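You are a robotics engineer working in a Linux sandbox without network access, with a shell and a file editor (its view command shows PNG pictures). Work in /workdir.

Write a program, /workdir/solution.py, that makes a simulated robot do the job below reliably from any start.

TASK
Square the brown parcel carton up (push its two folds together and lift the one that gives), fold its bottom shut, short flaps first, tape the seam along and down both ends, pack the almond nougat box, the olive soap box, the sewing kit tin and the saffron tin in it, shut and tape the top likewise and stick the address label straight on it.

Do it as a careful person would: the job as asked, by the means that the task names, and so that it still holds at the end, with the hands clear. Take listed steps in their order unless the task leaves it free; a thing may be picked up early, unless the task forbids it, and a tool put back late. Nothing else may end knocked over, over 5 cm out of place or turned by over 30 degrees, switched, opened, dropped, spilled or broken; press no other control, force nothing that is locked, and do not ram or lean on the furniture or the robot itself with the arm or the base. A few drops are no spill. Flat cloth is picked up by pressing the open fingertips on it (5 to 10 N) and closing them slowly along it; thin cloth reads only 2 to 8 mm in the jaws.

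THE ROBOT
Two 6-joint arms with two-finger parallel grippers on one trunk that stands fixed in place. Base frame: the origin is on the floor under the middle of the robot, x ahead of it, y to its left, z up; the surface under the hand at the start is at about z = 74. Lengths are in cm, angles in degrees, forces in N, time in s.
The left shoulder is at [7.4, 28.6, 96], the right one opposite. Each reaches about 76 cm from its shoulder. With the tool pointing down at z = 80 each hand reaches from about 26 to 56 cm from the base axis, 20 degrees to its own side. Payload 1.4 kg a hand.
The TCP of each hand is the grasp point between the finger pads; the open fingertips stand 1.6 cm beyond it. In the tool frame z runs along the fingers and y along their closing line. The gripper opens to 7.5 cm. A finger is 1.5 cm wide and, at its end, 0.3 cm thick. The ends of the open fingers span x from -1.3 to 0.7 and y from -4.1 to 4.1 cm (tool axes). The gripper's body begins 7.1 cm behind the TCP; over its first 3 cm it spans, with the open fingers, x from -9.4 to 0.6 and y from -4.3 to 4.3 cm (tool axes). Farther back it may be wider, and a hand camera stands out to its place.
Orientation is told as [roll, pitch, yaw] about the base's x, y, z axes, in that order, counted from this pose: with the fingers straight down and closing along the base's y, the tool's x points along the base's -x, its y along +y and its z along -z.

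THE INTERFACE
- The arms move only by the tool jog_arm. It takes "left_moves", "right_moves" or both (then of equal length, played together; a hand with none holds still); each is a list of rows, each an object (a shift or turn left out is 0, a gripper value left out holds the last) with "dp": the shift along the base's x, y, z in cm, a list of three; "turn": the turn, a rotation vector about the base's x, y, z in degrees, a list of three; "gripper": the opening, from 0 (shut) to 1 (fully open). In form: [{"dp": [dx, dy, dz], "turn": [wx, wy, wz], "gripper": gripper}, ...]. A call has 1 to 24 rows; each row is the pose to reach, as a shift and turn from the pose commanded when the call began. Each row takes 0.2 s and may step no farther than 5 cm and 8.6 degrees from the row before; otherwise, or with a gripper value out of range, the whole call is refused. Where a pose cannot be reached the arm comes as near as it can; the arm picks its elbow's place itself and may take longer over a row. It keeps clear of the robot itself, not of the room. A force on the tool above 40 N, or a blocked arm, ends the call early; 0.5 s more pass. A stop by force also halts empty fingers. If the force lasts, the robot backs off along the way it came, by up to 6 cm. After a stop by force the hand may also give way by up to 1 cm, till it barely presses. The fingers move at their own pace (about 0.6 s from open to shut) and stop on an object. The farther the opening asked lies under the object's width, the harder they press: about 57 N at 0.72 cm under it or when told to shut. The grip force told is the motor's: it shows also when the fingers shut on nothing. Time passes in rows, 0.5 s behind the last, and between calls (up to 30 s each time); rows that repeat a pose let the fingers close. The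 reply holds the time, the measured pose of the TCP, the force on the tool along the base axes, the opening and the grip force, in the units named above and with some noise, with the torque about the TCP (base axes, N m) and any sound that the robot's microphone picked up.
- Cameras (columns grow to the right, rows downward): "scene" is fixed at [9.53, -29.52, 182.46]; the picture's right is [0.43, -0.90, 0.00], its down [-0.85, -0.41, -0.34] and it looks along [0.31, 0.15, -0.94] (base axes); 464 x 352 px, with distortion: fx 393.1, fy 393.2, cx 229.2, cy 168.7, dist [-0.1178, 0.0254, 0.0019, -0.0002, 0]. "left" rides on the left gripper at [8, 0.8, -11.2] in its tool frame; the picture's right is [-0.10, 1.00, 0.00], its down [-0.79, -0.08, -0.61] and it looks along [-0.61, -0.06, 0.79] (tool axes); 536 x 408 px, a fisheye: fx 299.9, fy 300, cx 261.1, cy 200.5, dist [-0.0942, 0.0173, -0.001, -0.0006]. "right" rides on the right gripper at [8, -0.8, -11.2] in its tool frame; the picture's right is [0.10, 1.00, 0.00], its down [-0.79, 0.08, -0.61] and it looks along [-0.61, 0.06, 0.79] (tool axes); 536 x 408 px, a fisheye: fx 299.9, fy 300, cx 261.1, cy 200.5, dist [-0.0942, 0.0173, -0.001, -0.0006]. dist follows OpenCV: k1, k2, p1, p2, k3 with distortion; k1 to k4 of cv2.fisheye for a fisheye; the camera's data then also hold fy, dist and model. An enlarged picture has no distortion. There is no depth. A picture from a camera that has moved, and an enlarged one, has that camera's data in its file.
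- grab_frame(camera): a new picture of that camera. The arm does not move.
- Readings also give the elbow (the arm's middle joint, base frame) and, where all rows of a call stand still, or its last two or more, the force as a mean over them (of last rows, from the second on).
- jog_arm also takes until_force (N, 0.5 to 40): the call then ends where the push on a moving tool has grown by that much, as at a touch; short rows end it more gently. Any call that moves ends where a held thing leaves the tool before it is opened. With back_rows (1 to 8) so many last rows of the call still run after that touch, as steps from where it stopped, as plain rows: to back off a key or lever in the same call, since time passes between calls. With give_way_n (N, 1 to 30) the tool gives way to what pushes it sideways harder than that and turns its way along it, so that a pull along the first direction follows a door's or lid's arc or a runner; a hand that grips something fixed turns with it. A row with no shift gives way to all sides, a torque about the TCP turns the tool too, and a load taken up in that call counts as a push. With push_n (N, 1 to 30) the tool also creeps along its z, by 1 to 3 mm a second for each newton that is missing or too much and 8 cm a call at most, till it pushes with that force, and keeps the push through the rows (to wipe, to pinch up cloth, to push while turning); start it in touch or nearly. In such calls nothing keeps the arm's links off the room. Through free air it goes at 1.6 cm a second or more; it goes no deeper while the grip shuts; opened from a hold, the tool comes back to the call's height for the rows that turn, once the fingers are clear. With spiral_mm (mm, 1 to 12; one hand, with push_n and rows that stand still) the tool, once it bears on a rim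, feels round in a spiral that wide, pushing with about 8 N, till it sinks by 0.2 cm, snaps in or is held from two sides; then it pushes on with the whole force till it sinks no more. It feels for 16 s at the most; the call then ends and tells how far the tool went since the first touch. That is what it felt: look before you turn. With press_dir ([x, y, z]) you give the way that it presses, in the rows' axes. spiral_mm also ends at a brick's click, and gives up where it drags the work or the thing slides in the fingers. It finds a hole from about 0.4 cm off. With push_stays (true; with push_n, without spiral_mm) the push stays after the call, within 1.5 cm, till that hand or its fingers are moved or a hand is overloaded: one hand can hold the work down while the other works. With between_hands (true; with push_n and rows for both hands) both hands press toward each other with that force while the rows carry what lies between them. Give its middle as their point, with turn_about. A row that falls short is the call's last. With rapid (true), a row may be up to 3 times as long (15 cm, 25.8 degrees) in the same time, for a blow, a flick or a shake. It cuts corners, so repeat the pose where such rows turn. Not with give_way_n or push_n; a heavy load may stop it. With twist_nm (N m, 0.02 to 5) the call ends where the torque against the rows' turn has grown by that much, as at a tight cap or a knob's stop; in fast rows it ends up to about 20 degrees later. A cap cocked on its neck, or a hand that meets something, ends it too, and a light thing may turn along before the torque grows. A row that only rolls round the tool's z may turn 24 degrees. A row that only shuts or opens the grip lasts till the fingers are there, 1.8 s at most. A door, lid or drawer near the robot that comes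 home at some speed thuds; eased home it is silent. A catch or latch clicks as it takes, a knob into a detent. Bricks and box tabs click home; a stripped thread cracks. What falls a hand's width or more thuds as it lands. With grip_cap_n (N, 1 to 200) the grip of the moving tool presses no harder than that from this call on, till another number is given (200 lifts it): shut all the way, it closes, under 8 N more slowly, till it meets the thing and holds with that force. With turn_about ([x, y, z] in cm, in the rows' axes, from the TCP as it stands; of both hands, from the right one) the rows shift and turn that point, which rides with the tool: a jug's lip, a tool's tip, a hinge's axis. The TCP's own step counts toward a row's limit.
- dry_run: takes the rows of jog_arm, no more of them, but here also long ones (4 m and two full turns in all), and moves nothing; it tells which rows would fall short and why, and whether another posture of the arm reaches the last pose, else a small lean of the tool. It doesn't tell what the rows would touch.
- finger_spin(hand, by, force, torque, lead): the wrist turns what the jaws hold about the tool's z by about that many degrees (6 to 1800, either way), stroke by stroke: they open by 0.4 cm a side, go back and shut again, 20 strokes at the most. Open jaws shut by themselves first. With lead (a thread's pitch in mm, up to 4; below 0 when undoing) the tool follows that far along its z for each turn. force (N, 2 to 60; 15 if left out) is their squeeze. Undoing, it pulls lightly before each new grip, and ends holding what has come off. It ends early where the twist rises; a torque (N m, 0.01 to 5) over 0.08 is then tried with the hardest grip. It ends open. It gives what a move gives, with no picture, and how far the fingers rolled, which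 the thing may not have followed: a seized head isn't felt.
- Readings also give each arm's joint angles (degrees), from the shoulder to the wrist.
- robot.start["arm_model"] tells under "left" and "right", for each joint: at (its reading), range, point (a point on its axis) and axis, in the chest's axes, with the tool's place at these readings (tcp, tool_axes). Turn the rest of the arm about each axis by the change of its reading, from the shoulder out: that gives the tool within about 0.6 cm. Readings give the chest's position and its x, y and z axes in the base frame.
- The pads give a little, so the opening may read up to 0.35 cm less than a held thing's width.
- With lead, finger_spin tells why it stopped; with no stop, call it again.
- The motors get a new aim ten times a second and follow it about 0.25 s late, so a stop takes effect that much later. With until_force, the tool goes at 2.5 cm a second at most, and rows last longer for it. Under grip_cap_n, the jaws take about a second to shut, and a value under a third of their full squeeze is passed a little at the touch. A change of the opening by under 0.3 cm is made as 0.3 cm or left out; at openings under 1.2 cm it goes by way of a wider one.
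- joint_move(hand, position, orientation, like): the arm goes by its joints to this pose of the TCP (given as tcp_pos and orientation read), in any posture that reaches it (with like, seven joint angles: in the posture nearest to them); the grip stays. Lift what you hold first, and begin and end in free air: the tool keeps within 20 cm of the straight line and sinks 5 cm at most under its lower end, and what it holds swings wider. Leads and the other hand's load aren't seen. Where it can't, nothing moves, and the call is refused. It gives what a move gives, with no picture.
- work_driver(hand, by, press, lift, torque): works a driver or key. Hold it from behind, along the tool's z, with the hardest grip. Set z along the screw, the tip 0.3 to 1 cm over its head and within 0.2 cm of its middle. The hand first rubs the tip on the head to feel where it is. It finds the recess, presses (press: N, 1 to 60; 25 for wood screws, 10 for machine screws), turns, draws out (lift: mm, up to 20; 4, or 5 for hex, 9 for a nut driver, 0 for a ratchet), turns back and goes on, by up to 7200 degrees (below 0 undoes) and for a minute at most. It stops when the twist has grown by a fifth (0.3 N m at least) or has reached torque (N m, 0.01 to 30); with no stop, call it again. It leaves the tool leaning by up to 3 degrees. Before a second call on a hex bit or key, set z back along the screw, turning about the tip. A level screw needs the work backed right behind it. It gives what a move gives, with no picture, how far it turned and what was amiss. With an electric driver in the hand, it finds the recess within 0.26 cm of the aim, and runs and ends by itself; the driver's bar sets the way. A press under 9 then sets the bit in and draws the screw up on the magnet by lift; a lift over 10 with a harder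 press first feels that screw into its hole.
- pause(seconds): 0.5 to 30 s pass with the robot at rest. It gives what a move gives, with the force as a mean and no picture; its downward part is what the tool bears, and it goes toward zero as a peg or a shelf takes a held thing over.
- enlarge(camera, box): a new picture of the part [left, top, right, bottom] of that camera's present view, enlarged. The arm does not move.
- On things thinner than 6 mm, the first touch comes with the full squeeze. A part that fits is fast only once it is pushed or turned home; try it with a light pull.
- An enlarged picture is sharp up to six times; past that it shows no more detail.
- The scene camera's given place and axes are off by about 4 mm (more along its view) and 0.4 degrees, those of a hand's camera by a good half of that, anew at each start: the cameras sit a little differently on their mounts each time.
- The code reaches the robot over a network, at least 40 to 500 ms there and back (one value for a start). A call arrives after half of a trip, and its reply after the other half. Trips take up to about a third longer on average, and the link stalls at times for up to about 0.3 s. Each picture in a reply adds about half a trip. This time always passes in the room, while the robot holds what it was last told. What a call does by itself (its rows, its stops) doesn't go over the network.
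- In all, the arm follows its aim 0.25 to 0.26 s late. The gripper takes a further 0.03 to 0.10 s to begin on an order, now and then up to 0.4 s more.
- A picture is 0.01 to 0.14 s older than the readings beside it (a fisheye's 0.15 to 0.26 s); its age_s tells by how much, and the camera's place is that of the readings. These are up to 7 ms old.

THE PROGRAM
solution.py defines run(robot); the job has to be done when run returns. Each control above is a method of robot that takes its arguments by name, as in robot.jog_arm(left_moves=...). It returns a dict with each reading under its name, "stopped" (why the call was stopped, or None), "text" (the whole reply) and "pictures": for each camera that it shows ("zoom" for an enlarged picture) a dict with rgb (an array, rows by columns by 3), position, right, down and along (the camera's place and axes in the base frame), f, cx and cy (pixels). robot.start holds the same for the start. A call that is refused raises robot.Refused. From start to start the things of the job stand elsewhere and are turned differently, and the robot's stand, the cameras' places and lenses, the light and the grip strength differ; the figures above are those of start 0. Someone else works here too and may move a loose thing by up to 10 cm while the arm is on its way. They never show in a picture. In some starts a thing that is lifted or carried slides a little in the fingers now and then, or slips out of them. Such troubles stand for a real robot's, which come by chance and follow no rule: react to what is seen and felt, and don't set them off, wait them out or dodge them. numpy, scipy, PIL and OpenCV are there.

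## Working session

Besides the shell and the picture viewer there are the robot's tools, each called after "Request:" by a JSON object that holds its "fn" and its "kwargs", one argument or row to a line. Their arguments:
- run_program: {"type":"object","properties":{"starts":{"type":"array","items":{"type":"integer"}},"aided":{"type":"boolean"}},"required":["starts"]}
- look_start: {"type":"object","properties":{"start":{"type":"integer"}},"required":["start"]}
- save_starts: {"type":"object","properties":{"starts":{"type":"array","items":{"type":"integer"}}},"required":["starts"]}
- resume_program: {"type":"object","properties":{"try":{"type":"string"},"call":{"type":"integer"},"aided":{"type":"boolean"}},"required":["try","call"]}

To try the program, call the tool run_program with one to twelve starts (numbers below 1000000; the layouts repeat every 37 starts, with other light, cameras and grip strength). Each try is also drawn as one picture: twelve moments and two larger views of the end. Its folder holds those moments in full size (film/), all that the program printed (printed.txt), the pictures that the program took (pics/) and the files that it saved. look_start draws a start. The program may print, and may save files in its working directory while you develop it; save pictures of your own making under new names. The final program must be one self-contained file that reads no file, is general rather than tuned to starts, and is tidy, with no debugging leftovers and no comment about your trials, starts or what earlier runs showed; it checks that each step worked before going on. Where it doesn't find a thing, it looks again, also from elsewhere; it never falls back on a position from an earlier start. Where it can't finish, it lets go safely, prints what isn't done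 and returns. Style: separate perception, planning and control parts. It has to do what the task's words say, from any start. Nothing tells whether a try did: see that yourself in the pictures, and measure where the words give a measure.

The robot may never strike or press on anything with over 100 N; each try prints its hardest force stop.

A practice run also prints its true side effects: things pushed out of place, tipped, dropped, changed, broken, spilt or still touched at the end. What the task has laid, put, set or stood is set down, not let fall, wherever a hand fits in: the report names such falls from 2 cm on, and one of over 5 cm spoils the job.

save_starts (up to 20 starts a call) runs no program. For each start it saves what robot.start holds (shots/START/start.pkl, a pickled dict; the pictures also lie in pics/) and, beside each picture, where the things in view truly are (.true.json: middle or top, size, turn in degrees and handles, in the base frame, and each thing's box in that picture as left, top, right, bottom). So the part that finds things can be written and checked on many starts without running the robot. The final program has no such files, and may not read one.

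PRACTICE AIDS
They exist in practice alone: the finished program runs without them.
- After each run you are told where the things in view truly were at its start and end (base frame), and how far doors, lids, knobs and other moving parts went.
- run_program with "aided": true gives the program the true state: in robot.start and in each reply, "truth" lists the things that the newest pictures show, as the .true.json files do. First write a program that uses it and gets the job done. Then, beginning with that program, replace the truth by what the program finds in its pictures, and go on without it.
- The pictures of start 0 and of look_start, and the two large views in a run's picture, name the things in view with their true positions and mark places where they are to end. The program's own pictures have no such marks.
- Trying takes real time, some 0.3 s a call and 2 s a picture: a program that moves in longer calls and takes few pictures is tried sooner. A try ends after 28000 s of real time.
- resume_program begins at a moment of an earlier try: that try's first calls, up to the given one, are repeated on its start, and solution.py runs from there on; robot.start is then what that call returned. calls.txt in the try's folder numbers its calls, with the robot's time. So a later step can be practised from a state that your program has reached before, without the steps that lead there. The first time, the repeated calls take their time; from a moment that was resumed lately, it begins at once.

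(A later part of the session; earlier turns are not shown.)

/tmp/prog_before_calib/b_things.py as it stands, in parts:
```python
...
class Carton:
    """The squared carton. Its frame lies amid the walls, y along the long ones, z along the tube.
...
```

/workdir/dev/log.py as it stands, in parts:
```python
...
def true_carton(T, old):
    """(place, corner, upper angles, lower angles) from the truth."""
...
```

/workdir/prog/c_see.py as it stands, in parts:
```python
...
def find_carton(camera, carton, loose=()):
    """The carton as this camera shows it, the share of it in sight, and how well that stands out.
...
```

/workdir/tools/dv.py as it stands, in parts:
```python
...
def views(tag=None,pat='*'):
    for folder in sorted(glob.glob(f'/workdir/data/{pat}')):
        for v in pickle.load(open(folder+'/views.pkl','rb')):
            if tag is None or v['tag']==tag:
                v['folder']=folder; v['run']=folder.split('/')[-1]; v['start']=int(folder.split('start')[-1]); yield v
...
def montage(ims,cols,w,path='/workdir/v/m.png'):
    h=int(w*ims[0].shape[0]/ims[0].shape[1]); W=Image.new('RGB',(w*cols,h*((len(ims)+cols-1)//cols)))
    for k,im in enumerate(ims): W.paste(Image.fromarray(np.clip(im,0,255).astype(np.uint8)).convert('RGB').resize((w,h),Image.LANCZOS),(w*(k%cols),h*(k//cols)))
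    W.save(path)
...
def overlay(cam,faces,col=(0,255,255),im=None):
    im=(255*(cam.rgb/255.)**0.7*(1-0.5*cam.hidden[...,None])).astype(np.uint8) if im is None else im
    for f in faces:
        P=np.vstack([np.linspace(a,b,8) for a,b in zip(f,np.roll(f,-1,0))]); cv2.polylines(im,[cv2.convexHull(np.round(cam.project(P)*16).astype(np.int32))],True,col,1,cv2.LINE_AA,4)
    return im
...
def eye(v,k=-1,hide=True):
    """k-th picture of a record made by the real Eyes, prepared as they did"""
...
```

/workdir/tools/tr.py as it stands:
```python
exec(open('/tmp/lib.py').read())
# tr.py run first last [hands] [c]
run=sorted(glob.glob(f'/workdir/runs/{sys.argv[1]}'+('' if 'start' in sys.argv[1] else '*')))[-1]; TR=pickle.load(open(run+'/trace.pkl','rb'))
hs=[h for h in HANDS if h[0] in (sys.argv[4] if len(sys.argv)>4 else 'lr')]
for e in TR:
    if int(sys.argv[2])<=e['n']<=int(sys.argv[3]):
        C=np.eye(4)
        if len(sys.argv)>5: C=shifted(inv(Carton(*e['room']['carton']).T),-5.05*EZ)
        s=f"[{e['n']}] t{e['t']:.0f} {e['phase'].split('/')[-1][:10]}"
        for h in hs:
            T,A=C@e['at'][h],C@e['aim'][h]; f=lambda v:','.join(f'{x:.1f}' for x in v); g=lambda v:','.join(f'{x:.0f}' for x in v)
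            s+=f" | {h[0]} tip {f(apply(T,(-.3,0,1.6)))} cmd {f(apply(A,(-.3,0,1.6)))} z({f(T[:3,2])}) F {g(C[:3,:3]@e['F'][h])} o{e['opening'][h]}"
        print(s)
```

```bash
cd /workdir && export OMP_NUM_THREADS=1 OPENBLAS_NUM_THREADS=1; python3 tools/tr.py 138_start59 101 128 l c | cut -c1-200; python3 tools/tr.py 138_start59 99 106 r | cut -c1-200; ls runs/138_start59/film runs/138_start59/pics | tail -42 | tr '\n' ' '; cat tools/dv.py
```

```text
[102] t276 travel | l tip -9.9,-11.9,8.7 cmd -9.7,-11.9,8.5 z(0.9,-0.0,-0.5) F -0,1,1 o4.48
[103] t278 twist_in | l tip -4.9,-12.1,5.1 cmd -4.5,-12.1,5.5 z(0.9,-0.0,-0.5) F -1,1,-0 o4.48
[104] t280 twist_in | l tip -4.7,-12.1,5.4 cmd -4.5,-12.1,5.5 z(0.9,-0.0,-0.5) F -2,-0,-1 o0.0
[105] t281 twist_in | l tip -4.7,-12.1,5.4 cmd -4.5,-12.1,5.5 z(0.9,-0.0,-0.5) F -1,0,-1 o2.51
[106] t282 twist_in | l tip -9.4,-11.9,8.6 cmd -9.7,-11.9,8.5 z(0.9,-0.0,-0.5) F 1,0,2 o2.51
[107] t286 travel | l tip -31.4,6.1,13.9 cmd -31.4,6.1,14.2 z(0.3,0.4,-0.9) F 0,-0,-1 o2.51
[110] t299 travel | l tip -10.4,-11.5,4.5 cmd -10.4,-11.4,4.3 z(1.0,-0.1,0.0) F 1,0,5 o4.51
[111] t301 twist_in | l tip -4.7,-11.8,4.4 cmd -4.5,-11.9,4.3 z(1.0,-0.1,0.0) F -1,-0,1 o4.51
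[112] t303 twist_in | l tip -4.6,-12.0,4.4 cmd -4.5,-11.9,4.3 z(1.0,-0.1,0.0) F -1,1,-0 o0.0
[113] t304 twist_in | l tip -4.5,-11.9,4.4 cmd -4.5,-11.9,4.3 z(1.0,-0.1,0.0) F -1,0,1 o2.51
[114] t305 twist_in | l tip -10.3,-11.4,4.0 cmd -10.4,-11.4,4.3 z(1.0,-0.1,-0.0) F 2,-1,0 o2.51
[116] t314 travel | l tip -31.4,15.3,14.3 cmd -31.3,15.3,14.2 z(0.4,0.3,-0.9) F 0,-1,1 o2.51
[120] t328 travel | l tip -6.6,-12.9,4.1 cmd -6.5,-12.7,3.8 z(1.0,0.1,0.0) F -2,1,1 o4.51
[121] t329 twist_in | l tip -0.7,-12.4,4.0 cmd -0.5,-12.2,3.8 z(1.0,0.1,0.0) F -2,-0,0 o4.51
[122] t331 twist_in | l tip -0.6,-12.3,3.9 cmd -0.5,-12.2,3.8 z(1.0,0.1,0.0) F -1,0,0 o0.0
[123] t332 twist_in | l tip -0.6,-12.3,3.8 cmd -0.5,-12.2,3.8 z(1.0,0.1,0.0) F -1,-1,0 o2.51
[124] t334 twist_in | l tip -6.3,-12.7,3.5 cmd -6.5,-12.7,3.8 z(1.0,0.1,-0.0) F 2,1,-1 o2.51
[126] t342 travel | l tip -39.5,9.0,14.0 cmd -39.5,8.9,14.2 z(0.3,0.4,-0.9) F 3,-1,3 o2.51
[100] t267 travel | r tip 29.9,-9.1,106.7 cmd 29.8,-9.0,106.8 z(0.3,0.3,-0.9) F 0,-0,-1 o7.51
[102] t276 travel | r tip 29.9,-9.0,106.7 cmd 29.8,-9.0,106.8 z(0.3,0.3,-0.9) F -0,-0,-0 o7.51
[103] t278 twist_in | r tip 29.9,-9.0,106.7 cmd 29.8,-9.0,106.8 z(0.3,0.3,-0.9) F -0,-1,-0 o7.51
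[104] t280 twist_in | r tip 29.9,-9.0,106.7 cmd 29.8,-9.0,106.8 z(0.3,0.3,-0.9) F 0,-1,-0 o7.51
[105] t281 twist_in | r tip 29.9,-9.0,106.7 cmd 29.8,-9.0,106.8 z(0.3,0.3,-0.9) F -0,-1,-1 o7.51
[106] t282 twist_in | r tip 29.9,-9.0,106.7 cmd 29.8,-9.0,106.8 z(0.3,0.3,-0.9) F 1,-0,-0 o7.51
057_right.json 057_right.png 063_right.json 063_right.png 066_right.json 066_right.png 070_right.json 070_right.png 074_zoom.json 074_zoom.png 075_zoom.json 075_zoom.png 077_scene.json 077_scene.png 078_zoom.json 078_zoom.png 079_zoom.json 079_zoom.png 080_zoom.json 080_zoom.png 084_zoom.json 084_zoom.png 105_zoom.json 105_zoom.png 122_zoom.json 122_zoom.png 123_zoom.json 123_zoom.png 127_right.json 127_right.png 129_right.json 129_right.png 137_zoom.json 137_zoom.png 148_zoom.json 148_zoom.png 149_zoom.json 149_zoom.png 159_zoom.json 159_zoom.png 160_zoom.json 160_zoom.png # recorded views
exec(open('/workdir/tools/lib.py').read())
from PIL import Image
_FILES={}
def cam_of(folder,n,name):
    if folder not in _FILES:
        N=[int(l.split()[0]) for l in open(folder+'/calls.txt') if l.split()[3] in ('grab_frame','enlarge')]
        F=sorted((f[:-4] for f in glob.glob(folder+'/pics/*.png') if '/000_' not in f),key=lambda f:int(f.split('/')[-1].split('_')[0]))
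        assert len(N)==len(F),(folder,len(N),len(F)); _FILES[folder]=dict(zip(N,F))
    f=_FILES[folder][n]; assert f.endswith(name)
    d=json.load(open(f+'.json')); d['rgb']=np.array(Image.open(f+'.png').convert('RGB')); return Camera(d)
def views(tag=None,pat='*'):
    for folder in sorted(glob.glob(f'/workdir/data/{pat}')):
        for v in pickle.load(open(folder+'/views.pkl','rb')):
            if tag is None or v['tag']==tag:
                v['folder']=folder; v['run']=folder.split('/')[-1]; v['start']=int(folder.split('start')[-1]); yield v
def cams(v): return {name:cam_of(v['folder'],n,name) for n,name in v['pics']}
def montage(ims,cols,w,path='/workdir/v/m.png'):
    h=int(w*ims[0].shape[0]/ims[0].shape[1]); W=Image.new('RGB',(w*cols,h*((len(ims)+cols-1)//cols)))
    for k,im in enumerate(ims): W.paste(Image.fromarray(np.clip(im,0,255).astype(np.uint8)).convert('RGB').resize((w,h),Image.LANCZOS),(w*(k%cols),h*(k//cols)))
    W.save(path)
def room_of(s):
    r=Room(); r.things,r.poses,r.near_edge=dict(s['things']),dict(s['poses']),s['near_edge']
    r.carton=None if s['carton'] is None else Carton(*s['carton']); return r
src=open('/workdir/dev/log.py').read()
exec(src[src.index('def true_carton'):src.index('def rollrep')])
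def scatter(d,title,xr=(-1.2,2),yr=(-1.6,1.2),S=360):
    im=np.full((S,S,3),255,np.uint8); px=lambda x,y:(int((x-xr[0])/(xr[1]-xr[0])*S),int(S-(y-yr[0])/(yr[1]-yr[0])*S))
    for g in np.arange(-3,3,0.5):
        c=(0,0,0) if g==0 else (210,210,210); cv2.line(im,px(g,-9),px(g,9),c); cv2.line(im,px(-9,g),px(9,g),c)
    col=cv2.applyColorMap((np.clip((d[:,2]+2)/3,0,1)*255).astype(np.uint8)[None],cv2.COLORMAP_JET)[0][:,::-1]
    for p,c in zip(d,col): cv2.circle(im,px(p[0],p[1]),1,c.tolist(),-1)
    cv2.putText(im,title,(5,18),0,0.6,(0,0,0),1); cv2.rectangle(im,(0,0),(S-1,S-1),(0,0,0)); return im
_G={}
def prep(v,name,hide=True):
    C=cams(v); cam=C[name]; key=(v['run'],'scene' if name=='zoom' else name)
    if key not in _G:
        first=next(w for w in views(None,v['run']) if any(n==key[1] for _,n in w['pics'])); _G[key]=grey_of(cams(first)[key[1]])
    cam.grey=_G[key]
    if hide:
        for h in HANDS: cam.hide(limbs(h,v['at'][h],v['opening'][h])[:3 if h==name else 9])
        cam.hide(TRUNK)
    return cam
def overlay(cam,faces,col=(0,255,255),im=None):
    im=(255*(cam.rgb/255.)**0.7*(1-0.5*cam.hidden[...,None])).astype(np.uint8) if im is None else im
    for f in faces:
        P=np.vstack([np.linspace(a,b,8) for a,b in zip(f,np.roll(f,-1,0))]); cv2.polylines(im,[cv2.convexHull(np.round(cam.project(P)*16).astype(np.int32))],True,col,1,cv2.LINE_AA,4)
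    return im
def label(im,s): cv2.putText(im,s,(4,22),0,0.7,(255,255,0),2); return im
def rect(T,sx,sy,z=0): return apply(T,np.c_[CORNERS*(sx/2,sy/2),np.full(4,z)])
def eye(v,k=-1,hide=True):
    """k-th picture of a record made by the real Eyes, prepared as they did"""
    n,name=v['pics'][k]; cam=cam_of(v['folder'],n,name); key='scene' if name=='zoom' else name
    b=v['before']; G=b['greys']; cam.grey=G[key] if key in G else grey_of(cam)
    BIAS.update(b.get('bias',dict.fromkeys(HANDS,UNBIASED)))
    if 'mounts' in b: cam.T=b['mounts'][key]@cam.T if key=='scene' else v['at'][key]@inv(as_read(key,v['at'][key]))@cam.T@b['mounts'][key]
    elif key=='scene': cam.T[:3,3]+=b['offset']
    if hide:
        cam.hide(TRUNK)
        for h in HANDS: cam.hide(limbs(h,v['at'][h],v['opening'][h])[:3 if h==name else None])
    return cam
```

```bash
cd /workdir && cat prog/f_eyes.py
```

```text
# ======================================================================================
# Looking: which pictures are taken, and what the room's record learns from them
# ======================================================================================

# The hand that handles each thing, the middle of the part of the table where it is sought, and that part's reach
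HAUNTS = {"gun": ("left", (50, 27), (18, 16)), "label": ("left", (48, 45), (18, 14)), "flat": ("right", (42, -8), (16, 22)),
          **dict.fromkeys(GOODS, ("right", (46, -35), (28, 28)))}


class Eyes:
    """Takes pictures and keeps the room's record in step with what they show."""

    def __init__(self, arms):
        self.arms, self.room = arms, arms.room
        self.greys, self.mounts = {}, dict.fromkeys(("scene", *HANDS), pose())
        self.scene = self.look("scene")

    def prepared(self, camera, name):
        if name in HANDS:
            camera.T = self.arms.at(name) @ inv(self.arms.reading(name)) @ camera.T @ self.mounts[name]
        else:
            camera.T = self.mounts[name] @ camera.T
        if name not in self.greys:
            self.greys[name] = grey_of(camera)
        camera.grey = self.greys[name]
        camera.hide(TRUNK)
        for hand in HANDS:
            camera.hide(limbs(hand, self.arms.at(hand), self.arms.opening(hand))[:3 if hand == name else None])
        return camera

    def look(self, name):
        return self.prepared(self.arms.look(name), name)

    def zoom(self, points, spare):
        """An enlarged scene picture of these points and of so many pixels around them."""
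        pixels, size = self.scene.project(points), vec(*self.scene.rgb.shape[1::-1])
        box = *np.clip(pixels.min(axis=0) - spare, 0, size - 40), *np.clip(pixels.max(axis=0) + spare, 40, size)
        return self.prepared(self.arms.enlarge("scene", box), "scene")

    def look_at(self, hand, target, distance, *view):
        self.arms.travel({hand: plan_viewing(self.room, hand, target, distance, *view)}, grip={hand: 7.5})
        return self.look(hand)

    def note(self, name, T):
        if T is not None:
            self.room.put(name, T)
        return T

    # The things on the table

    def haunt(self, name):
        _, middle, reach = HAUNTS[name]
        if name == "label" and "gun" in self.room.poses:
            middle, reach = self.room.poses["gun"][:2, 3] + (-2, 16), (14, 8)
        return level(*middle, TABLE, 0), reach

    def find(self, name, camera=None):
        """Seek a thing with the scene camera and, failing that, with a hand's camera from several places."""
        hand, (near, reach) = HAUNTS[name][0], self.haunt(name)
        camera = camera or self.zoom(apply(near, rectangle(*2 * vec(*reach) + np.abs(LOOKS[name].parts).max())), 8)
        found = spot_thing(camera, name, near, reach)
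        if found is not None:
            return self.note(name, found)
        for shift in ((0, 0), *CORNERS / 2):
            target = near[:3, 3] + (*np.multiply(shift, reach), 3)
            found = spot_thing(self.look_at(hand, target, 30), name, pose(target), (14, 14))
            if found is not None:
                return self.note(name, found)
        raise Failure(f"the {name} is nowhere to be seen")

    def bounds(self, camera):
        room = self.room
        beside = room.poses["gun"][1, 3] if "gun" in room.poses else 22
        room.near_edge, foot, end = find_bounds(camera, beside)
        room.things["leaflet"] = leaflet_blocks(foot, end)
        room.things["wall"] = [span((-40, beside + 25, 60), (120, 100, 170))]

    def survey(self):
        """Find the bounds of the workplace and all the things, from behind arms that hide as little as may be."""
        arms, room = self.arms, self.room
        for name in ("gun", "label"):
            self.note(name, spot_thing(self.scene, name, *self.haunt(name)))
        self.bounds(self.scene)
        arms.rests = {hand: plan_rest(room, hand, self.scene.T[:3, 3]) for hand in HANDS}
        arms.park()
        self.find("flat")
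        self.calibrate()
        whole = self.look("scene")
        self.find("gun")
        self.bounds(whole)
        self.find("label")
        self.goods(GOODS)

    def goods(self, names):
        """Find these goods, and whatever else stands among them."""
        near, reach = self.haunt(NOUGAT)
        camera = self.zoom(apply(near, rectangle(*2 * vec(*reach))), 8)
        for name in names:
            self.find(name, camera)
        known = [apply(T, LOOKS[name].parts) for name, T in self.room.poses.items() if name in (*GOODS, "flat") and name in self.room.things]
        self.room.things["clutter"] = find_clutter(camera, np.vstack(known))

    def calibrate(self):
        """Learn how the arms and the cameras are off, from many views of the flat carton while it lies still."""
        arms, room = self.arms, self.room
        for attempt in range(3):
            flat, views = self.flat(), []
            for hand in HANDS:
                for T in plan_inspection(room, hand, arms.body(other(hand)).at(arms.at(other(hand)))):
                    with contextlib.suppress(Failure):
                        arms.travel({hand: T}, grip={hand: 0})
                    arms.wait(0.5)
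                    camera = self.look(hand)
                    views.append((hand, arms.reading(hand), camera))
                arms.park()
            if np.less(apart(flat, self.flat()), (0.5, 1.5)).all():
                biases, mounts, flat, errors = calibrate_arms(views, flat)
                if len(errors) > 300 and np.median(errors) < 0.25:
                    break
        else:
            raise Failure("the cameras do not agree on where the flat carton lies")
        self.mounts = dict(mounts, scene=calibrate_scene(self.zoom(apply(flat, LOOKS["flat"].parts[0]), 20), flat))
        arms.allow_for(biases)
        room.put("flat", flat)

    def flat(self):
        near = self.room.poses["flat"]
        found = spot_thing(self.zoom(apply(near, LOOKS["flat"].parts[0]), 35), "flat", near, (14, 14), 0.5)
        if found is None:
            self.arms.park()
            return self.find("flat")
        return self.note("flat", found)

    def flat_stays(self):
        """Whether what the arms leave in sight of the flat carton is still where it was."""
        near = self.room.poses["flat"]
        camera = self.zoom(apply(near, LOOKS["flat"].parts[0]), 35)
        seen, share, contrast = fit_thing(camera, "flat", seek_thing(camera, "flat", near, (14, 14), 0.5))
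        if share < 0.2 or (contrast > 0.4 and np.less(apart(near, seen), (1.0, 3)).all()):
            return True
        self.arms.park()
        return np.less(apart(near, self.flat()), (1.0, 3)).all()

    def shows(self, name):
        """Whether the scene camera still shows a thing where it was."""
        near = self.room.poses[name]
        return spot_thing(self.zoom(apply(near, rectangle(24, 24)), 4), name, near, (4, 4)) is not None

    def close_look(self, hand, name):
        """The pose of a thing near where it was, as this hand's camera shows it; None if it does not."""
        part = "handle" if name == "gun" else name
        return self.note(name, spot_thing(self.look(hand), part, self.room.poses[name], (12, 12), 0.3, 0.15))

    # The carton

    def carton(self, *hands, loose=()):
        """Park the hands (both, if none is named) and find the carton. The angles of loose flaps are taken as seen.

        Where it stands out poorly from what is behind it, two pictures have to agree."""
        self.arms.park(*hands)
        old, places = self.room.carton, []
        for attempt in range(4):
            camera = (self.zoom(outline(old)[:, :3], (14, 60)[attempt]) if attempt < 2 else
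                      self.look_at("right", old.T[:3, 3], 38, (65, 45)[attempt - 2]))
            found, share, contrast = find_carton(camera, old, loose)
            agrees = any(np.less(apart(found.T, T), (1.0, 4)).all() for T in places)
            if share > 0.4 and contrast > (0.35 if agrees else 0.55):
                self.room.carton = Carton(found.place, {**old.upper, **{side: found.upper[side] for side in loose}}, old.lower, found.skew)
                return camera
            places.append(found.T)
        raise Failure("the carton is not to be seen as it should be")

    def flaps_stay(self, sides, usual, *hands):
        """Whether these flaps stay folded in about as far as creased ones usually do."""
        self.carton(*hands, loose=sides)
        upper = self.room.carton.upper
        upper.update({side: usual for side in sides if upper[side] > usual - 17})
        return all(upper[side] == usual for side in sides)

    def bottom_up(self, camera):
        """Whether the carton that was to be laid on its side still shows its tape on top."""
        standing = find_carton(camera, Carton((*self.room.carton.place[:3], 90), 90))[0]
        if np.sum(tape_on(camera, standing.T @ level(0, 0, TOP + CARD, 90), 20, 10) > 0.1) > 4:
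            self.room.carton = Carton(standing.place, 90)
            return True
        return False

    def taped(self):
        """Whether tape lies all along the seam and down both ends."""
        camera, carton = self.carton(), self.room.carton
        if np.any(tape_on(camera, carton.T @ level(0, 0, TOP + CARD, 90), LONG - 1.5, 12) < 0.06):
            return False
        walls = {hand: carton.flap_frame(hand, 0) @ pose((CARD / 2, 0, -2.3), rot(EY, 90)) for hand in HANDS}
        self.arms.travel({hand: plan_viewing(self.room, hand, wall[:3, 3], 24, 40, yaw_of(-wall[:3, 2])) for hand, wall in walls.items()},
                         grip=dict.fromkeys(HANDS, 7.5))
        return not any(0 < len(found := tape_on(self.look(hand), wall, 4, 2)) and found.max() < 0.04 for hand, wall in walls.items())

    def packed(self, name):
        """Whether the right hand's camera shows this good in the carton."""
        plan = Plan(self.look("right"), self.room.carton.T, (SHORT / 2, LONG / 2), 0.2)
        return np.sum(plan.evidence(**LOOKS[name].colours) > 0.6) * plan.cell ** 2 > 2

    def astray(self, name):
        """Whether the scene camera shows this good on the table."""
        self.arms.park()
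        near, reach = level(44, -15, TABLE, 0), (30, 48)
        found = spot_thing(self.zoom(apply(near, rectangle(*2 * vec(*reach))), 4), name, near, reach)
        if found is None or (np.abs(apply(inv(self.room.carton.T), found[:3, 3])[:2]) < (SHORT / 2, LONG / 2)).all():
            return False
        self.room.put(name, found)
        return True

    # Things in the left hand

    def gun_grip(self, grip, swing):
        """How the gun hangs in the fingers, if it may have slid in this grip and swung by about so many degrees."""
        tool = self.arms.at("left")
        gun, _, contrast = find_gun(self.look("left"), tool, grip, vec(1.5, 0.1, 0.1 + swing / 30, 1, swing, 1))
        seen = inv(gun) @ tool
        return pose((seen[0, 3], *grip[1:3, 3]), rot(EY, rotvec(seen[:3, :3])[1])) if contrast > 0.25 else grip

    def sight_roller(self, grip, swing, height=None):
        """Where the scene camera sees the gun's roller; None if the gun is not well in sight."""
        tool = self.arms.at("left")
        camera = self.zoom(apply(tool @ inv(grip), HELD_GUN.reshape(-1, 3)), 22)
        gun, share, contrast = find_gun(camera, tool, grip, vec(0.3, 0.5, 0.4, 1.5, swing, 2), height)
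        return apply(gun, ROLLER) if share > 0.25 and contrast > 0.25 else None

    def held_label(self, near):
        """The motion from this level pose to the label's in the hand; None if it is not in sight."""
        motion, share, contrast = find_held_label(self.zoom(apply(near, rectangle(22, 22, -3)), 6), near)
        return motion if share > 0.5 and contrast > 0.45 else None

    def stuck_label(self, place):
        """The label's pose on the parcel, near this one; None if it is not there."""
        camera = self.zoom(outline(self.room.carton)[:, :3], 14)
        seen, share, contrast = fit_thing(camera, "stuck", place)
        return place if share < 0.5 else seen if contrast > 0.45 else None
```

```bash
cd /workdir && export OMP_NUM_THREADS=1 OPENBLAS_NUM_THREADS=1; cat > /tmp/a.py <<'E'
exec(open('/workdir/tools/dv.py').read())
ims=[]
for v in views('carton','138_start59'):
    old=Carton(*v['before']['room']['carton']); print(v['n'],v['pics'])
    for k,(n,name) in enumerate(v['pics']):
        if name!='zoom' : continue
        cam=eye(v,k); f,share,contrast=find_carton(cam,old,())
        print('  ',k,name,f.place,round(share,2),round(contrast,2), true_carton(v['truth'],f)[0])
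        if len(ims)<4: ims.append(overlay(cam,f.faces() if hasattr(f,'faces') else []))
montage(ims,2,520)
E
python3 /tmp/a.py
```

```text
81 [(81, 'zoom')]
   0 zoom [42.85 -5.38 -0.75  0.  ] 0.82 0.73 [42.81 -5.1  -1.72  0.  ]
101 [(95, 'zoom'), (96, 'zoom'), (99, 'right'), (101, 'right')]
   0 zoom [ 54.15  12.45 -45.75  90.  ] 0.59 0.42 [ 40.76   0.83 -49.94  90.  ]
   1 zoom [ 56.1  10.9 -61.5  90. ] 0.76 0.24 [ 40.76   0.83 -49.94  90.  ]
108 [(108, 'zoom')]
   0 zoom [ 41.3   -1.85 -36.2   90.  ] 0.66 0.67 [ 41.61  -1.69 -39.51  90.  ]
118 [(117, 'zoom'), (118, 'zoom')]
   0 zoom [ 46.1   -5.45 -45.7   90.  ] 0.92 0.54 [ 43.49  -3.23 -32.47  90.  ]
   1 zoom [ 46.3  -5.5 -45.7  90. ] 0.92 0.52 [ 43.49  -3.23 -32.47  90.  ]
128 [(127, 'zoom'), (128, 'zoom')]
   0 zoom [50.55 -6.15 23.9  90.  ] 0.95 0.41 [ 49.    -5.38 -27.47  90.  ]
   1 zoom [ 48.7   -5.5  -18.95  90.  ] 0.9 0.65 [ 49.    -5.38 -27.47  90.  ]
```

View /workdir/v/m.png

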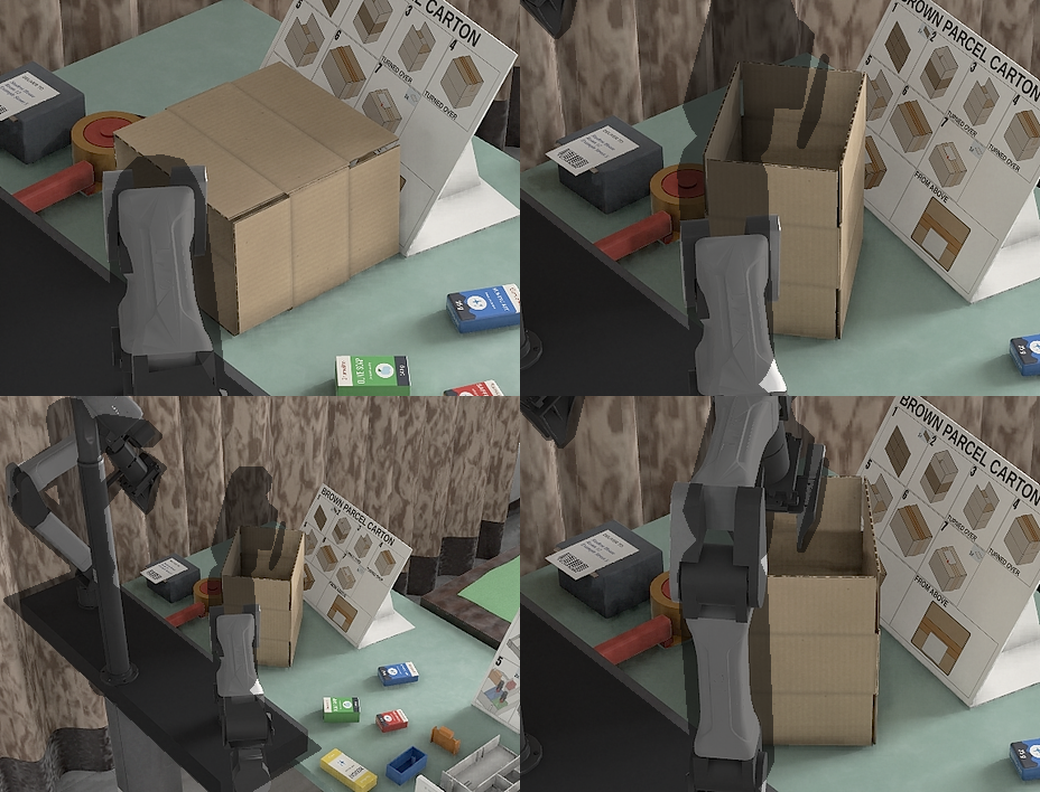

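```bash
cd /workdir && grep -n "^def \|^class " prog/c_see.py prog/b_things.py | tr '\n' ';' | cut -c1-2500; echo; sed -n '/^def carton_faces/,/^def tape_on/p;' prog/c_see.py | head -5; awk '/^def find_carton/,/^def tape_on/' prog/c_see.py | head -80; awk '/^def tape_on/,/^$/' prog/c_see.py
```

```text
prog/c_see.py:7:class Camera:;prog/c_see.py:72:def tint(rgb):;prog/c_see.py:84:def grey_of(camera):;prog/c_see.py:96:class Plan:;prog/c_see.py:171:def climb(score, values, steps, rounds):;prog/c_see.py:187:def home_in(score, spreads, rounds=16, count=90):;prog/c_see.py:198:def locate(plan, shape, values, turns, evidence, cost):;prog/c_see.py:209:def plan_around(camera, parts, z, cell, spare=3.0):;prog/c_see.py:223:def rectangle(width, length, z=0.0):;prog/c_see.py:227:def box_faces(width, length, height):;prog/c_see.py:232:def prism(outline, low, high):;prog/c_see.py:236:def disc(middle, radius):;prog/c_see.py:254:def thing_evidence(plan, name):;prog/c_see.py:266:def seek_thing(camera, name, near, reach, cost=0.0):;prog/c_see.py:277:def fit_thing(camera, name, near, focus=None):;prog/c_see.py:293:def lightness(camera, name, T):;prog/c_see.py:302:def spot_thing(camera, name, near, reach, cost=0.0, doubt=0.0):;prog/c_see.py:312:def find_clutter(camera, known):;prog/c_see.py:322:def steepest(plan, axis, width):;prog/c_see.py:332:def find_bounds(camera, beside):;prog/c_see.py:351:def outline_marks(camera, flat, reach):;prog/c_see.py:375:def misses(marks, camera):;prog/c_see.py:382:def best_fit(errors, spreads, values):;prog/c_see.py:392:def nudge(values):;prog/c_see.py:396:def calibrate_scene(camera, flat):;prog/c_see.py:406:def anchored(hand, values):;prog/c_see.py:412:def calibrate_arms(views, flat):;prog/c_see.py:443:def carton_faces(values, tilt, lower):;prog/c_see.py:455:def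 find_carton(camera, carton, loose=()):;prog/c_see.py:484:def tape_on(camera, frame, length, pieces):;prog/c_see.py:508:def find_gun(camera, tool, grip, spreads, height=None):;prog/c_see.py:531:def find_held_label(camera, near):;prog/b_things.py:7:def block(T, size):;prog/b_things.py:11:def span(low, high):;prog/b_things.py:15:def placed(T, balls):;prog/b_things.py:19:def level(x, y, z, yaw):;prog/b_things.py:28:class Carton:;prog/b_things.py:80:def gun_blocks(gun):;prog/b_things.py:93:def feeder_blocks(label):;prog/b_things.py:100:def leaflet_blocks(foot, end):;prog/b_things.py:108:class Room:;

def carton_faces(values, tilt, lower):
    """Walls and flaps for the values (x, y, yaw, the tube's skew, the angles of the four upper flaps)."""
    faces = []
    for (out, across), angle in zip(SIDES.values(), values[4:]):
        crease = out * across / 2 + np.outer((-1, 1), (-out[1], out[0], 0)) * (LONG + SHORT - across) / 2
def find_carton(camera, carton, loose=()):
    """The carton as this camera shows it, the share of it in sight, and how well that stands out.

    The loose flaps may stand at any angle, the others near the angles that they are thought to have."""
    tilt, z = carton.place[3], carton.T[2, 3]
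    expected = vec(*carton.place[:3], 0, *carton.upper.values())
    costs = vec(0, 0, 0, 0.4, *(0.02 if side in loose else 0.3 for side in SIDES))

    def shape(values):
        return carton_faces(values, tilt, carton.lower)

    def scoring(plan, sharpness):
        evidence = [plan.evidence(**CARD_COLOURS)]
        return lambda values: plan.score(shape(values), evidence, sharpness) - costs @ np.abs(values - expected)

    plan = Plan(camera, pose(carton.T[:3, 3]), 45, 0.8)
    values = locate(plan, shape, expected, range(-84, 85, 7), plan.evidence(**CARD_COLOURS), 3.0)
    skewing = 0.0 if carton.lower else 2.0
    values = climb(scoring(plan, 0), values, (1, 1, 3, 2 * skewing, 0, 0, 0, 0), 2)
    plan = plan_around(camera, shape(values), z, 0.2, 5)
    score = scoring(plan, 0.7)
    values = climb(score, values, (0.5, 0.5, 1.5, skewing, 6, 6, 6, 6), 2)
    for k in (4 + list(SIDES).index(side) for side in loose):
        values = max((np.r_[values[:k], angle, values[k + 1:]] for angle in (values[k], *range(-8, 111, 4))), key=score)
    values = climb(score, values, (0.4, 0.4, 1.2, skewing, 4, 4, 4, 4), 3)
    found = Carton((*values[:3], tilt), dict(zip(SIDES, np.round(values[4:]).astype(int))), carton.lower, values[3])
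    return found, *plan.match(shape(values), plan.evidence(**CARD_COLOURS))


def tape_on(camera, frame, length, pieces):
def tape_on(camera, frame, length, pieces):
    """For each piece in sight along a frame's x axis, by how much a band as wide as tape is more orange than both its flanks."""
    plan, found = Plan(camera, frame, (length / 2, 7), 0.2), []
    orange = plan.tints @ unit(np.subtract(*PALETTE["orange"], *PALETTE["card"]))
    for rows, seen in zip(np.array_split(orange, pieces), np.array_split(plan.seen, pieces)):
        across = rows.mean(axis=0)
        if seen[:, 12:-12].all():
            found.append(max(across[k + 9:k + 29].mean() - max(across[k:k + 5].mean(), across[k + 33:k + 38].mean())
                             for k in range(len(across) - 37)))
    return vec(*found)
```

```bash
cd /workdir && export OMP_NUM_THREADS=1 OPENBLAS_NUM_THREADS=1; ls data | tr '\n' ' '; cat > /tmp/a.py <<'E'
exec(open('/workdir/tools/dv.py').read())
import collections
rows=collections.defaultdict(list)
for v in views('carton','13[68]*'):
    if v['result']=='RAISED' if isinstance(v['result'],str) else False: print(v['run'],v['n'],'raised'); continue
    new=Carton(*v['room']['carton']); t=true_carton(v['truth'],new)[0]; e=new.place-t
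    rows[v['run']].append((v['n'],len(v['pics']),np.hypot(*e[:2]),e[2]))
for r,x in rows.items():
    x=np.array(x); print(r,len(x),'multi',int((x[:,1]>1).sum()),'pos med %.1f max %.1f'%(np.median(x[:,2]),x[:,2].max()),'yaw med %.1f max %.1f'%(np.median(x[:,3]),np.abs(x[:,3]).max()))
E
python3 /tmp/a.py; sed -n 72,170p prog/c_see.py
```

```text
133_start2 133_start22 133_start31 133_start33 133_start35 133_start36 133_start41 133_start44 133_start47 133_start53 133_start54 133_start9 134_start35 134_start41 134_start44 134_start54 135_start41 135_start44 135_start54 135_start9 136_start35 136_start39 136_start41 136_start44 136_start47 136_start52 136_start54 136_start59 138_start35 138_start41 138_start47 138_start52 138_start54 138_start59 136_start59 98 raised
136_start35 9 multi 0 pos med 0.2 max 0.4 yaw med 0.6 max 1.6
136_start39 9 multi 0 pos med 0.0 max 0.4 yaw med 0.0 max 0.0
136_start44 9 multi 0 pos med 0.2 max 0.3 yaw med 0.6 max 1.0
136_start47 8 multi 0 pos med 0.1 max 0.4 yaw med 0.3 max 0.5
136_start54 11 multi 0 pos med 0.2 max 0.3 yaw med -0.2 max 1.0
136_start59 1 multi 0 pos med 0.4 max 0.4 yaw med 0.8 max 0.8
138_start35 21 multi 0 pos med 0.2 max 0.5 yaw med -0.1 max 1.2
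138_start47 21 multi 0 pos med 0.1 max 0.7 yaw med -0.8 max 1.9
138_start52 19 multi 0 pos med 0.4 max 0.6 yaw med -0.4 max 1.5
138_start54 21 multi 0 pos med 0.2 max 0.3 yaw med 0.0 max 2.0
138_start59 5 multi 3 pos med 0.3 max 3.6 yaw med 1.4 max 13.2
def tint(rgb):
    """Log ratios of red and of blue to green: the same in light and shade."""
    logs = np.log(np.asarray(rgb, np.float32) + 4)
    return logs[..., ::2] - logs[..., 1:2]


# Tints, counted from that of grey
PALETTE = dict(table=[(-0.18, -0.10)], grey=[(0, 0)], card=[(0.20, -0.30)], orange=[(0.38, -0.70)],
               red=[(0.72, -0.07), (0.4, 0.0)], yellow=[(0.10, -0.85), (0.02, -0.42)], green=[(-0.44, -0.48)],
               blue=[(-0.42, 0.42), (-0.22, 0.24)])


def grey_of(camera):
    """The tint that grey has in this camera, from the commonest greenish tint where the table is."""
    height, width = camera.rgb.shape[:2]
    pixels = np.stack(np.meshgrid(np.arange(0, width, 2), np.arange(0, height, 2)), -1)
    x, y, _ = np.moveaxis(camera.on_plane(pixels, TABLE), -1, 0)
    rgb = cv2.blur(camera.rgb, (3, 3))[::2, ::2]
    tints = tint(rgb)[(rgb[..., 1] > 35) & (x > 22) & (x < 70) & (y > -70) & (y < 50)]
    counts, *edges = np.histogram2d(*tints[tints.sum(axis=1) < -0.16].T, bins=60, range=[(-0.9, 0.3), (-0.8, 0.4)])
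    peak = np.unravel_index(np.argmax(ndimage.gaussian_filter(counts, 1.5)), counts.shape)
    return vec(edges[0][peak[0]], edges[1][peak[1]]) + 0.01 - PALETTE["table"][0]


class Plan:
    """A picture redrawn as a map of a plane, and read as colours and edges. Hidden parts count for nothing.

    The map reaches so far to each side of the frame's origin; its rows run along x, its columns along y."""

    def __init__(self, camera, frame, half, cell):
        self.into, self.cell, self.low = inv(frame), cell, -np.broadcast_to(half, 2)
        self.eye = camera.T[:3, 3]
        grid = np.meshgrid(*(np.arange(low, -low, cell) for low in self.low), [0], indexing="ij")
        self.points = apply(frame, np.concatenate(grid, -1))
        uv = camera.project(self.points).astype(np.float32)
        pixels = np.linalg.norm(np.diff(camera.project(apply(frame, cell * np.array([EX, 0 * EX, EY]))), axis=0), axis=1).min()
        source = cv2.GaussianBlur(camera.rgb.astype(np.float32), (0, 0), np.clip(0.4 * pixels, 0.6, 3))
        rgb = cv2.remap(source, uv, None, cv2.INTER_LINEAR, borderMode=cv2.BORDER_REPLICATE)
        self.seen = cv2.remap(1 - camera.hidden, uv, None, cv2.INTER_NEAREST) > 0
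        self.light = rgb.mean(axis=-1)
        self.tints = tints = tint(rgb) - camera.grey
        self.sure = (self.seen * np.clip((self.light - 8) / 18, 0, 1)).astype(np.float32)
        nearness = np.float32([-40 * np.min([((tints - shade) ** 2).sum(axis=-1) for shade in shades], axis=0)
                               for shades in PALETTE.values()])
        shares = np.exp(nearness - nearness.max(axis=0))
        self.colours = dict(zip(PALETTE, shares / shares.sum(axis=0)))
        layers = np.dstack([np.log(self.light + 12), tints * self.sure[..., None]])
        self.edges = [((np.tanh(np.linalg.norm(np.diff(layers, axis=axis), axis=-1) / 0.07) - 0.35) * seen).astype(np.float32)
                      for axis, seen in enumerate((self.seen[1:], self.seen[:, 1:]))]

    def evidence(self, **worth):
        """For each cell, how well it suits a thing to which colours are worth so much; others are worth -1."""
        return self.sure * sum(worth.get(name, -1.0) * share for name, share in self.colours.items())

    def cells(self, points):
        eye = apply(self.into, self.eye)
        rays = apply(self.into, points) - eye
        return (eye[:2] + rays[..., :2] / np.maximum(-rays[..., 2:] / eye[2], 0.05) - self.low) / self.cell

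    def draw(self, parts, layers=0):
        """A map of the numbers, from 1 on, of these convex parts. Within a layer, nearer and higher ones lie on top."""
        drawn, middles = np.zeros(self.light.shape, np.uint8), parts.mean(axis=1)
        corners = np.round(16 * self.cells(parts)[..., ::-1]).astype(np.int32)
        for k in np.argsort(100 * layers + (self.into[2, 2] > 0.999) * middles[:, 2] - np.linalg.norm(middles - self.eye, axis=1)):
            cv2.fillConvexPoly(drawn, cv2.convexHull(corners[k]), int(k) + 1, shift=4)
        return drawn

    def score(self, parts, evidence, sharpness, layers=0):
        """The evidence (square cm) that these parts cover, and so much more for each cm of edge that they meet."""
        drawn = self.draw(parts, layers)
        area = sum(cv2.sumElems(cv2.copyTo(each, (drawn == k + 1 if len(evidence) > 1 else drawn > 0).view(np.uint8)))[0]
                   for k, each in enumerate(evidence)) * self.cell ** 2
        borders = (drawn[1:] != drawn[:-1], drawn[:, 1:] != drawn[:, :-1]) if sharpness else ()
        return area + sharpness * self.cell * sum(float(edges[border].sum()) for edges, border in zip(self.edges, borders))

    def best_shift(self, parts, evidence, cost):
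        """The shift of these parts that best sets evidence off from its surroundings, at this cost a cm, and its score."""
        inside, rim = (self.draw(parts) > 0).astype(np.uint8), max(2, round(1.2 / self.cell))
        around = cv2.dilate(inside, np.ones((3, 3)), iterations=rim)
        left, top, width, height = cv2.boundingRect(around)
        if not width:
            return np.zeros(2), -np.inf
        stamp = (1.6 * inside - 0.6 * around)[top:top + height, left:left + width] * self.cell ** 2
        scores = cv2.filter2D(evidence - 0.5 * ~self.seen + 0.5, -1, stamp, anchor=(width // 2, height // 2),
                              borderType=cv2.BORDER_CONSTANT)
        shifts = (self.points - self.points[top + height // 2, left + width // 2])[..., :2]
        scores = scores - cost * np.linalg.norm(shifts, axis=-1)
        best = np.unravel_index(np.argmax(scores), scores.shape)
        return shifts[best], scores[best]

    def match(self, parts, evidence, layers=0, first=None):
        """How much of these parts, or of the first few, is in sight, and how well that much stands out (1: fully)."""
        drawn = self.draw(parts, layers)
        inside = ((drawn > 0) & (drawn <= (first or len(parts)))).astype(np.uint8)
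        rim = cv2.dilate(inside, np.ones((3, 3)), iterations=round(1.2 / self.cell)) - inside
        inner, outer = (np.vdot(evidence, mask) / max(np.vdot(self.sure, mask), 1) for mask in (inside, rim))
        return np.vdot(self.sure, inside) / max(inside.sum(), 1), (inner - outer) / 2
```

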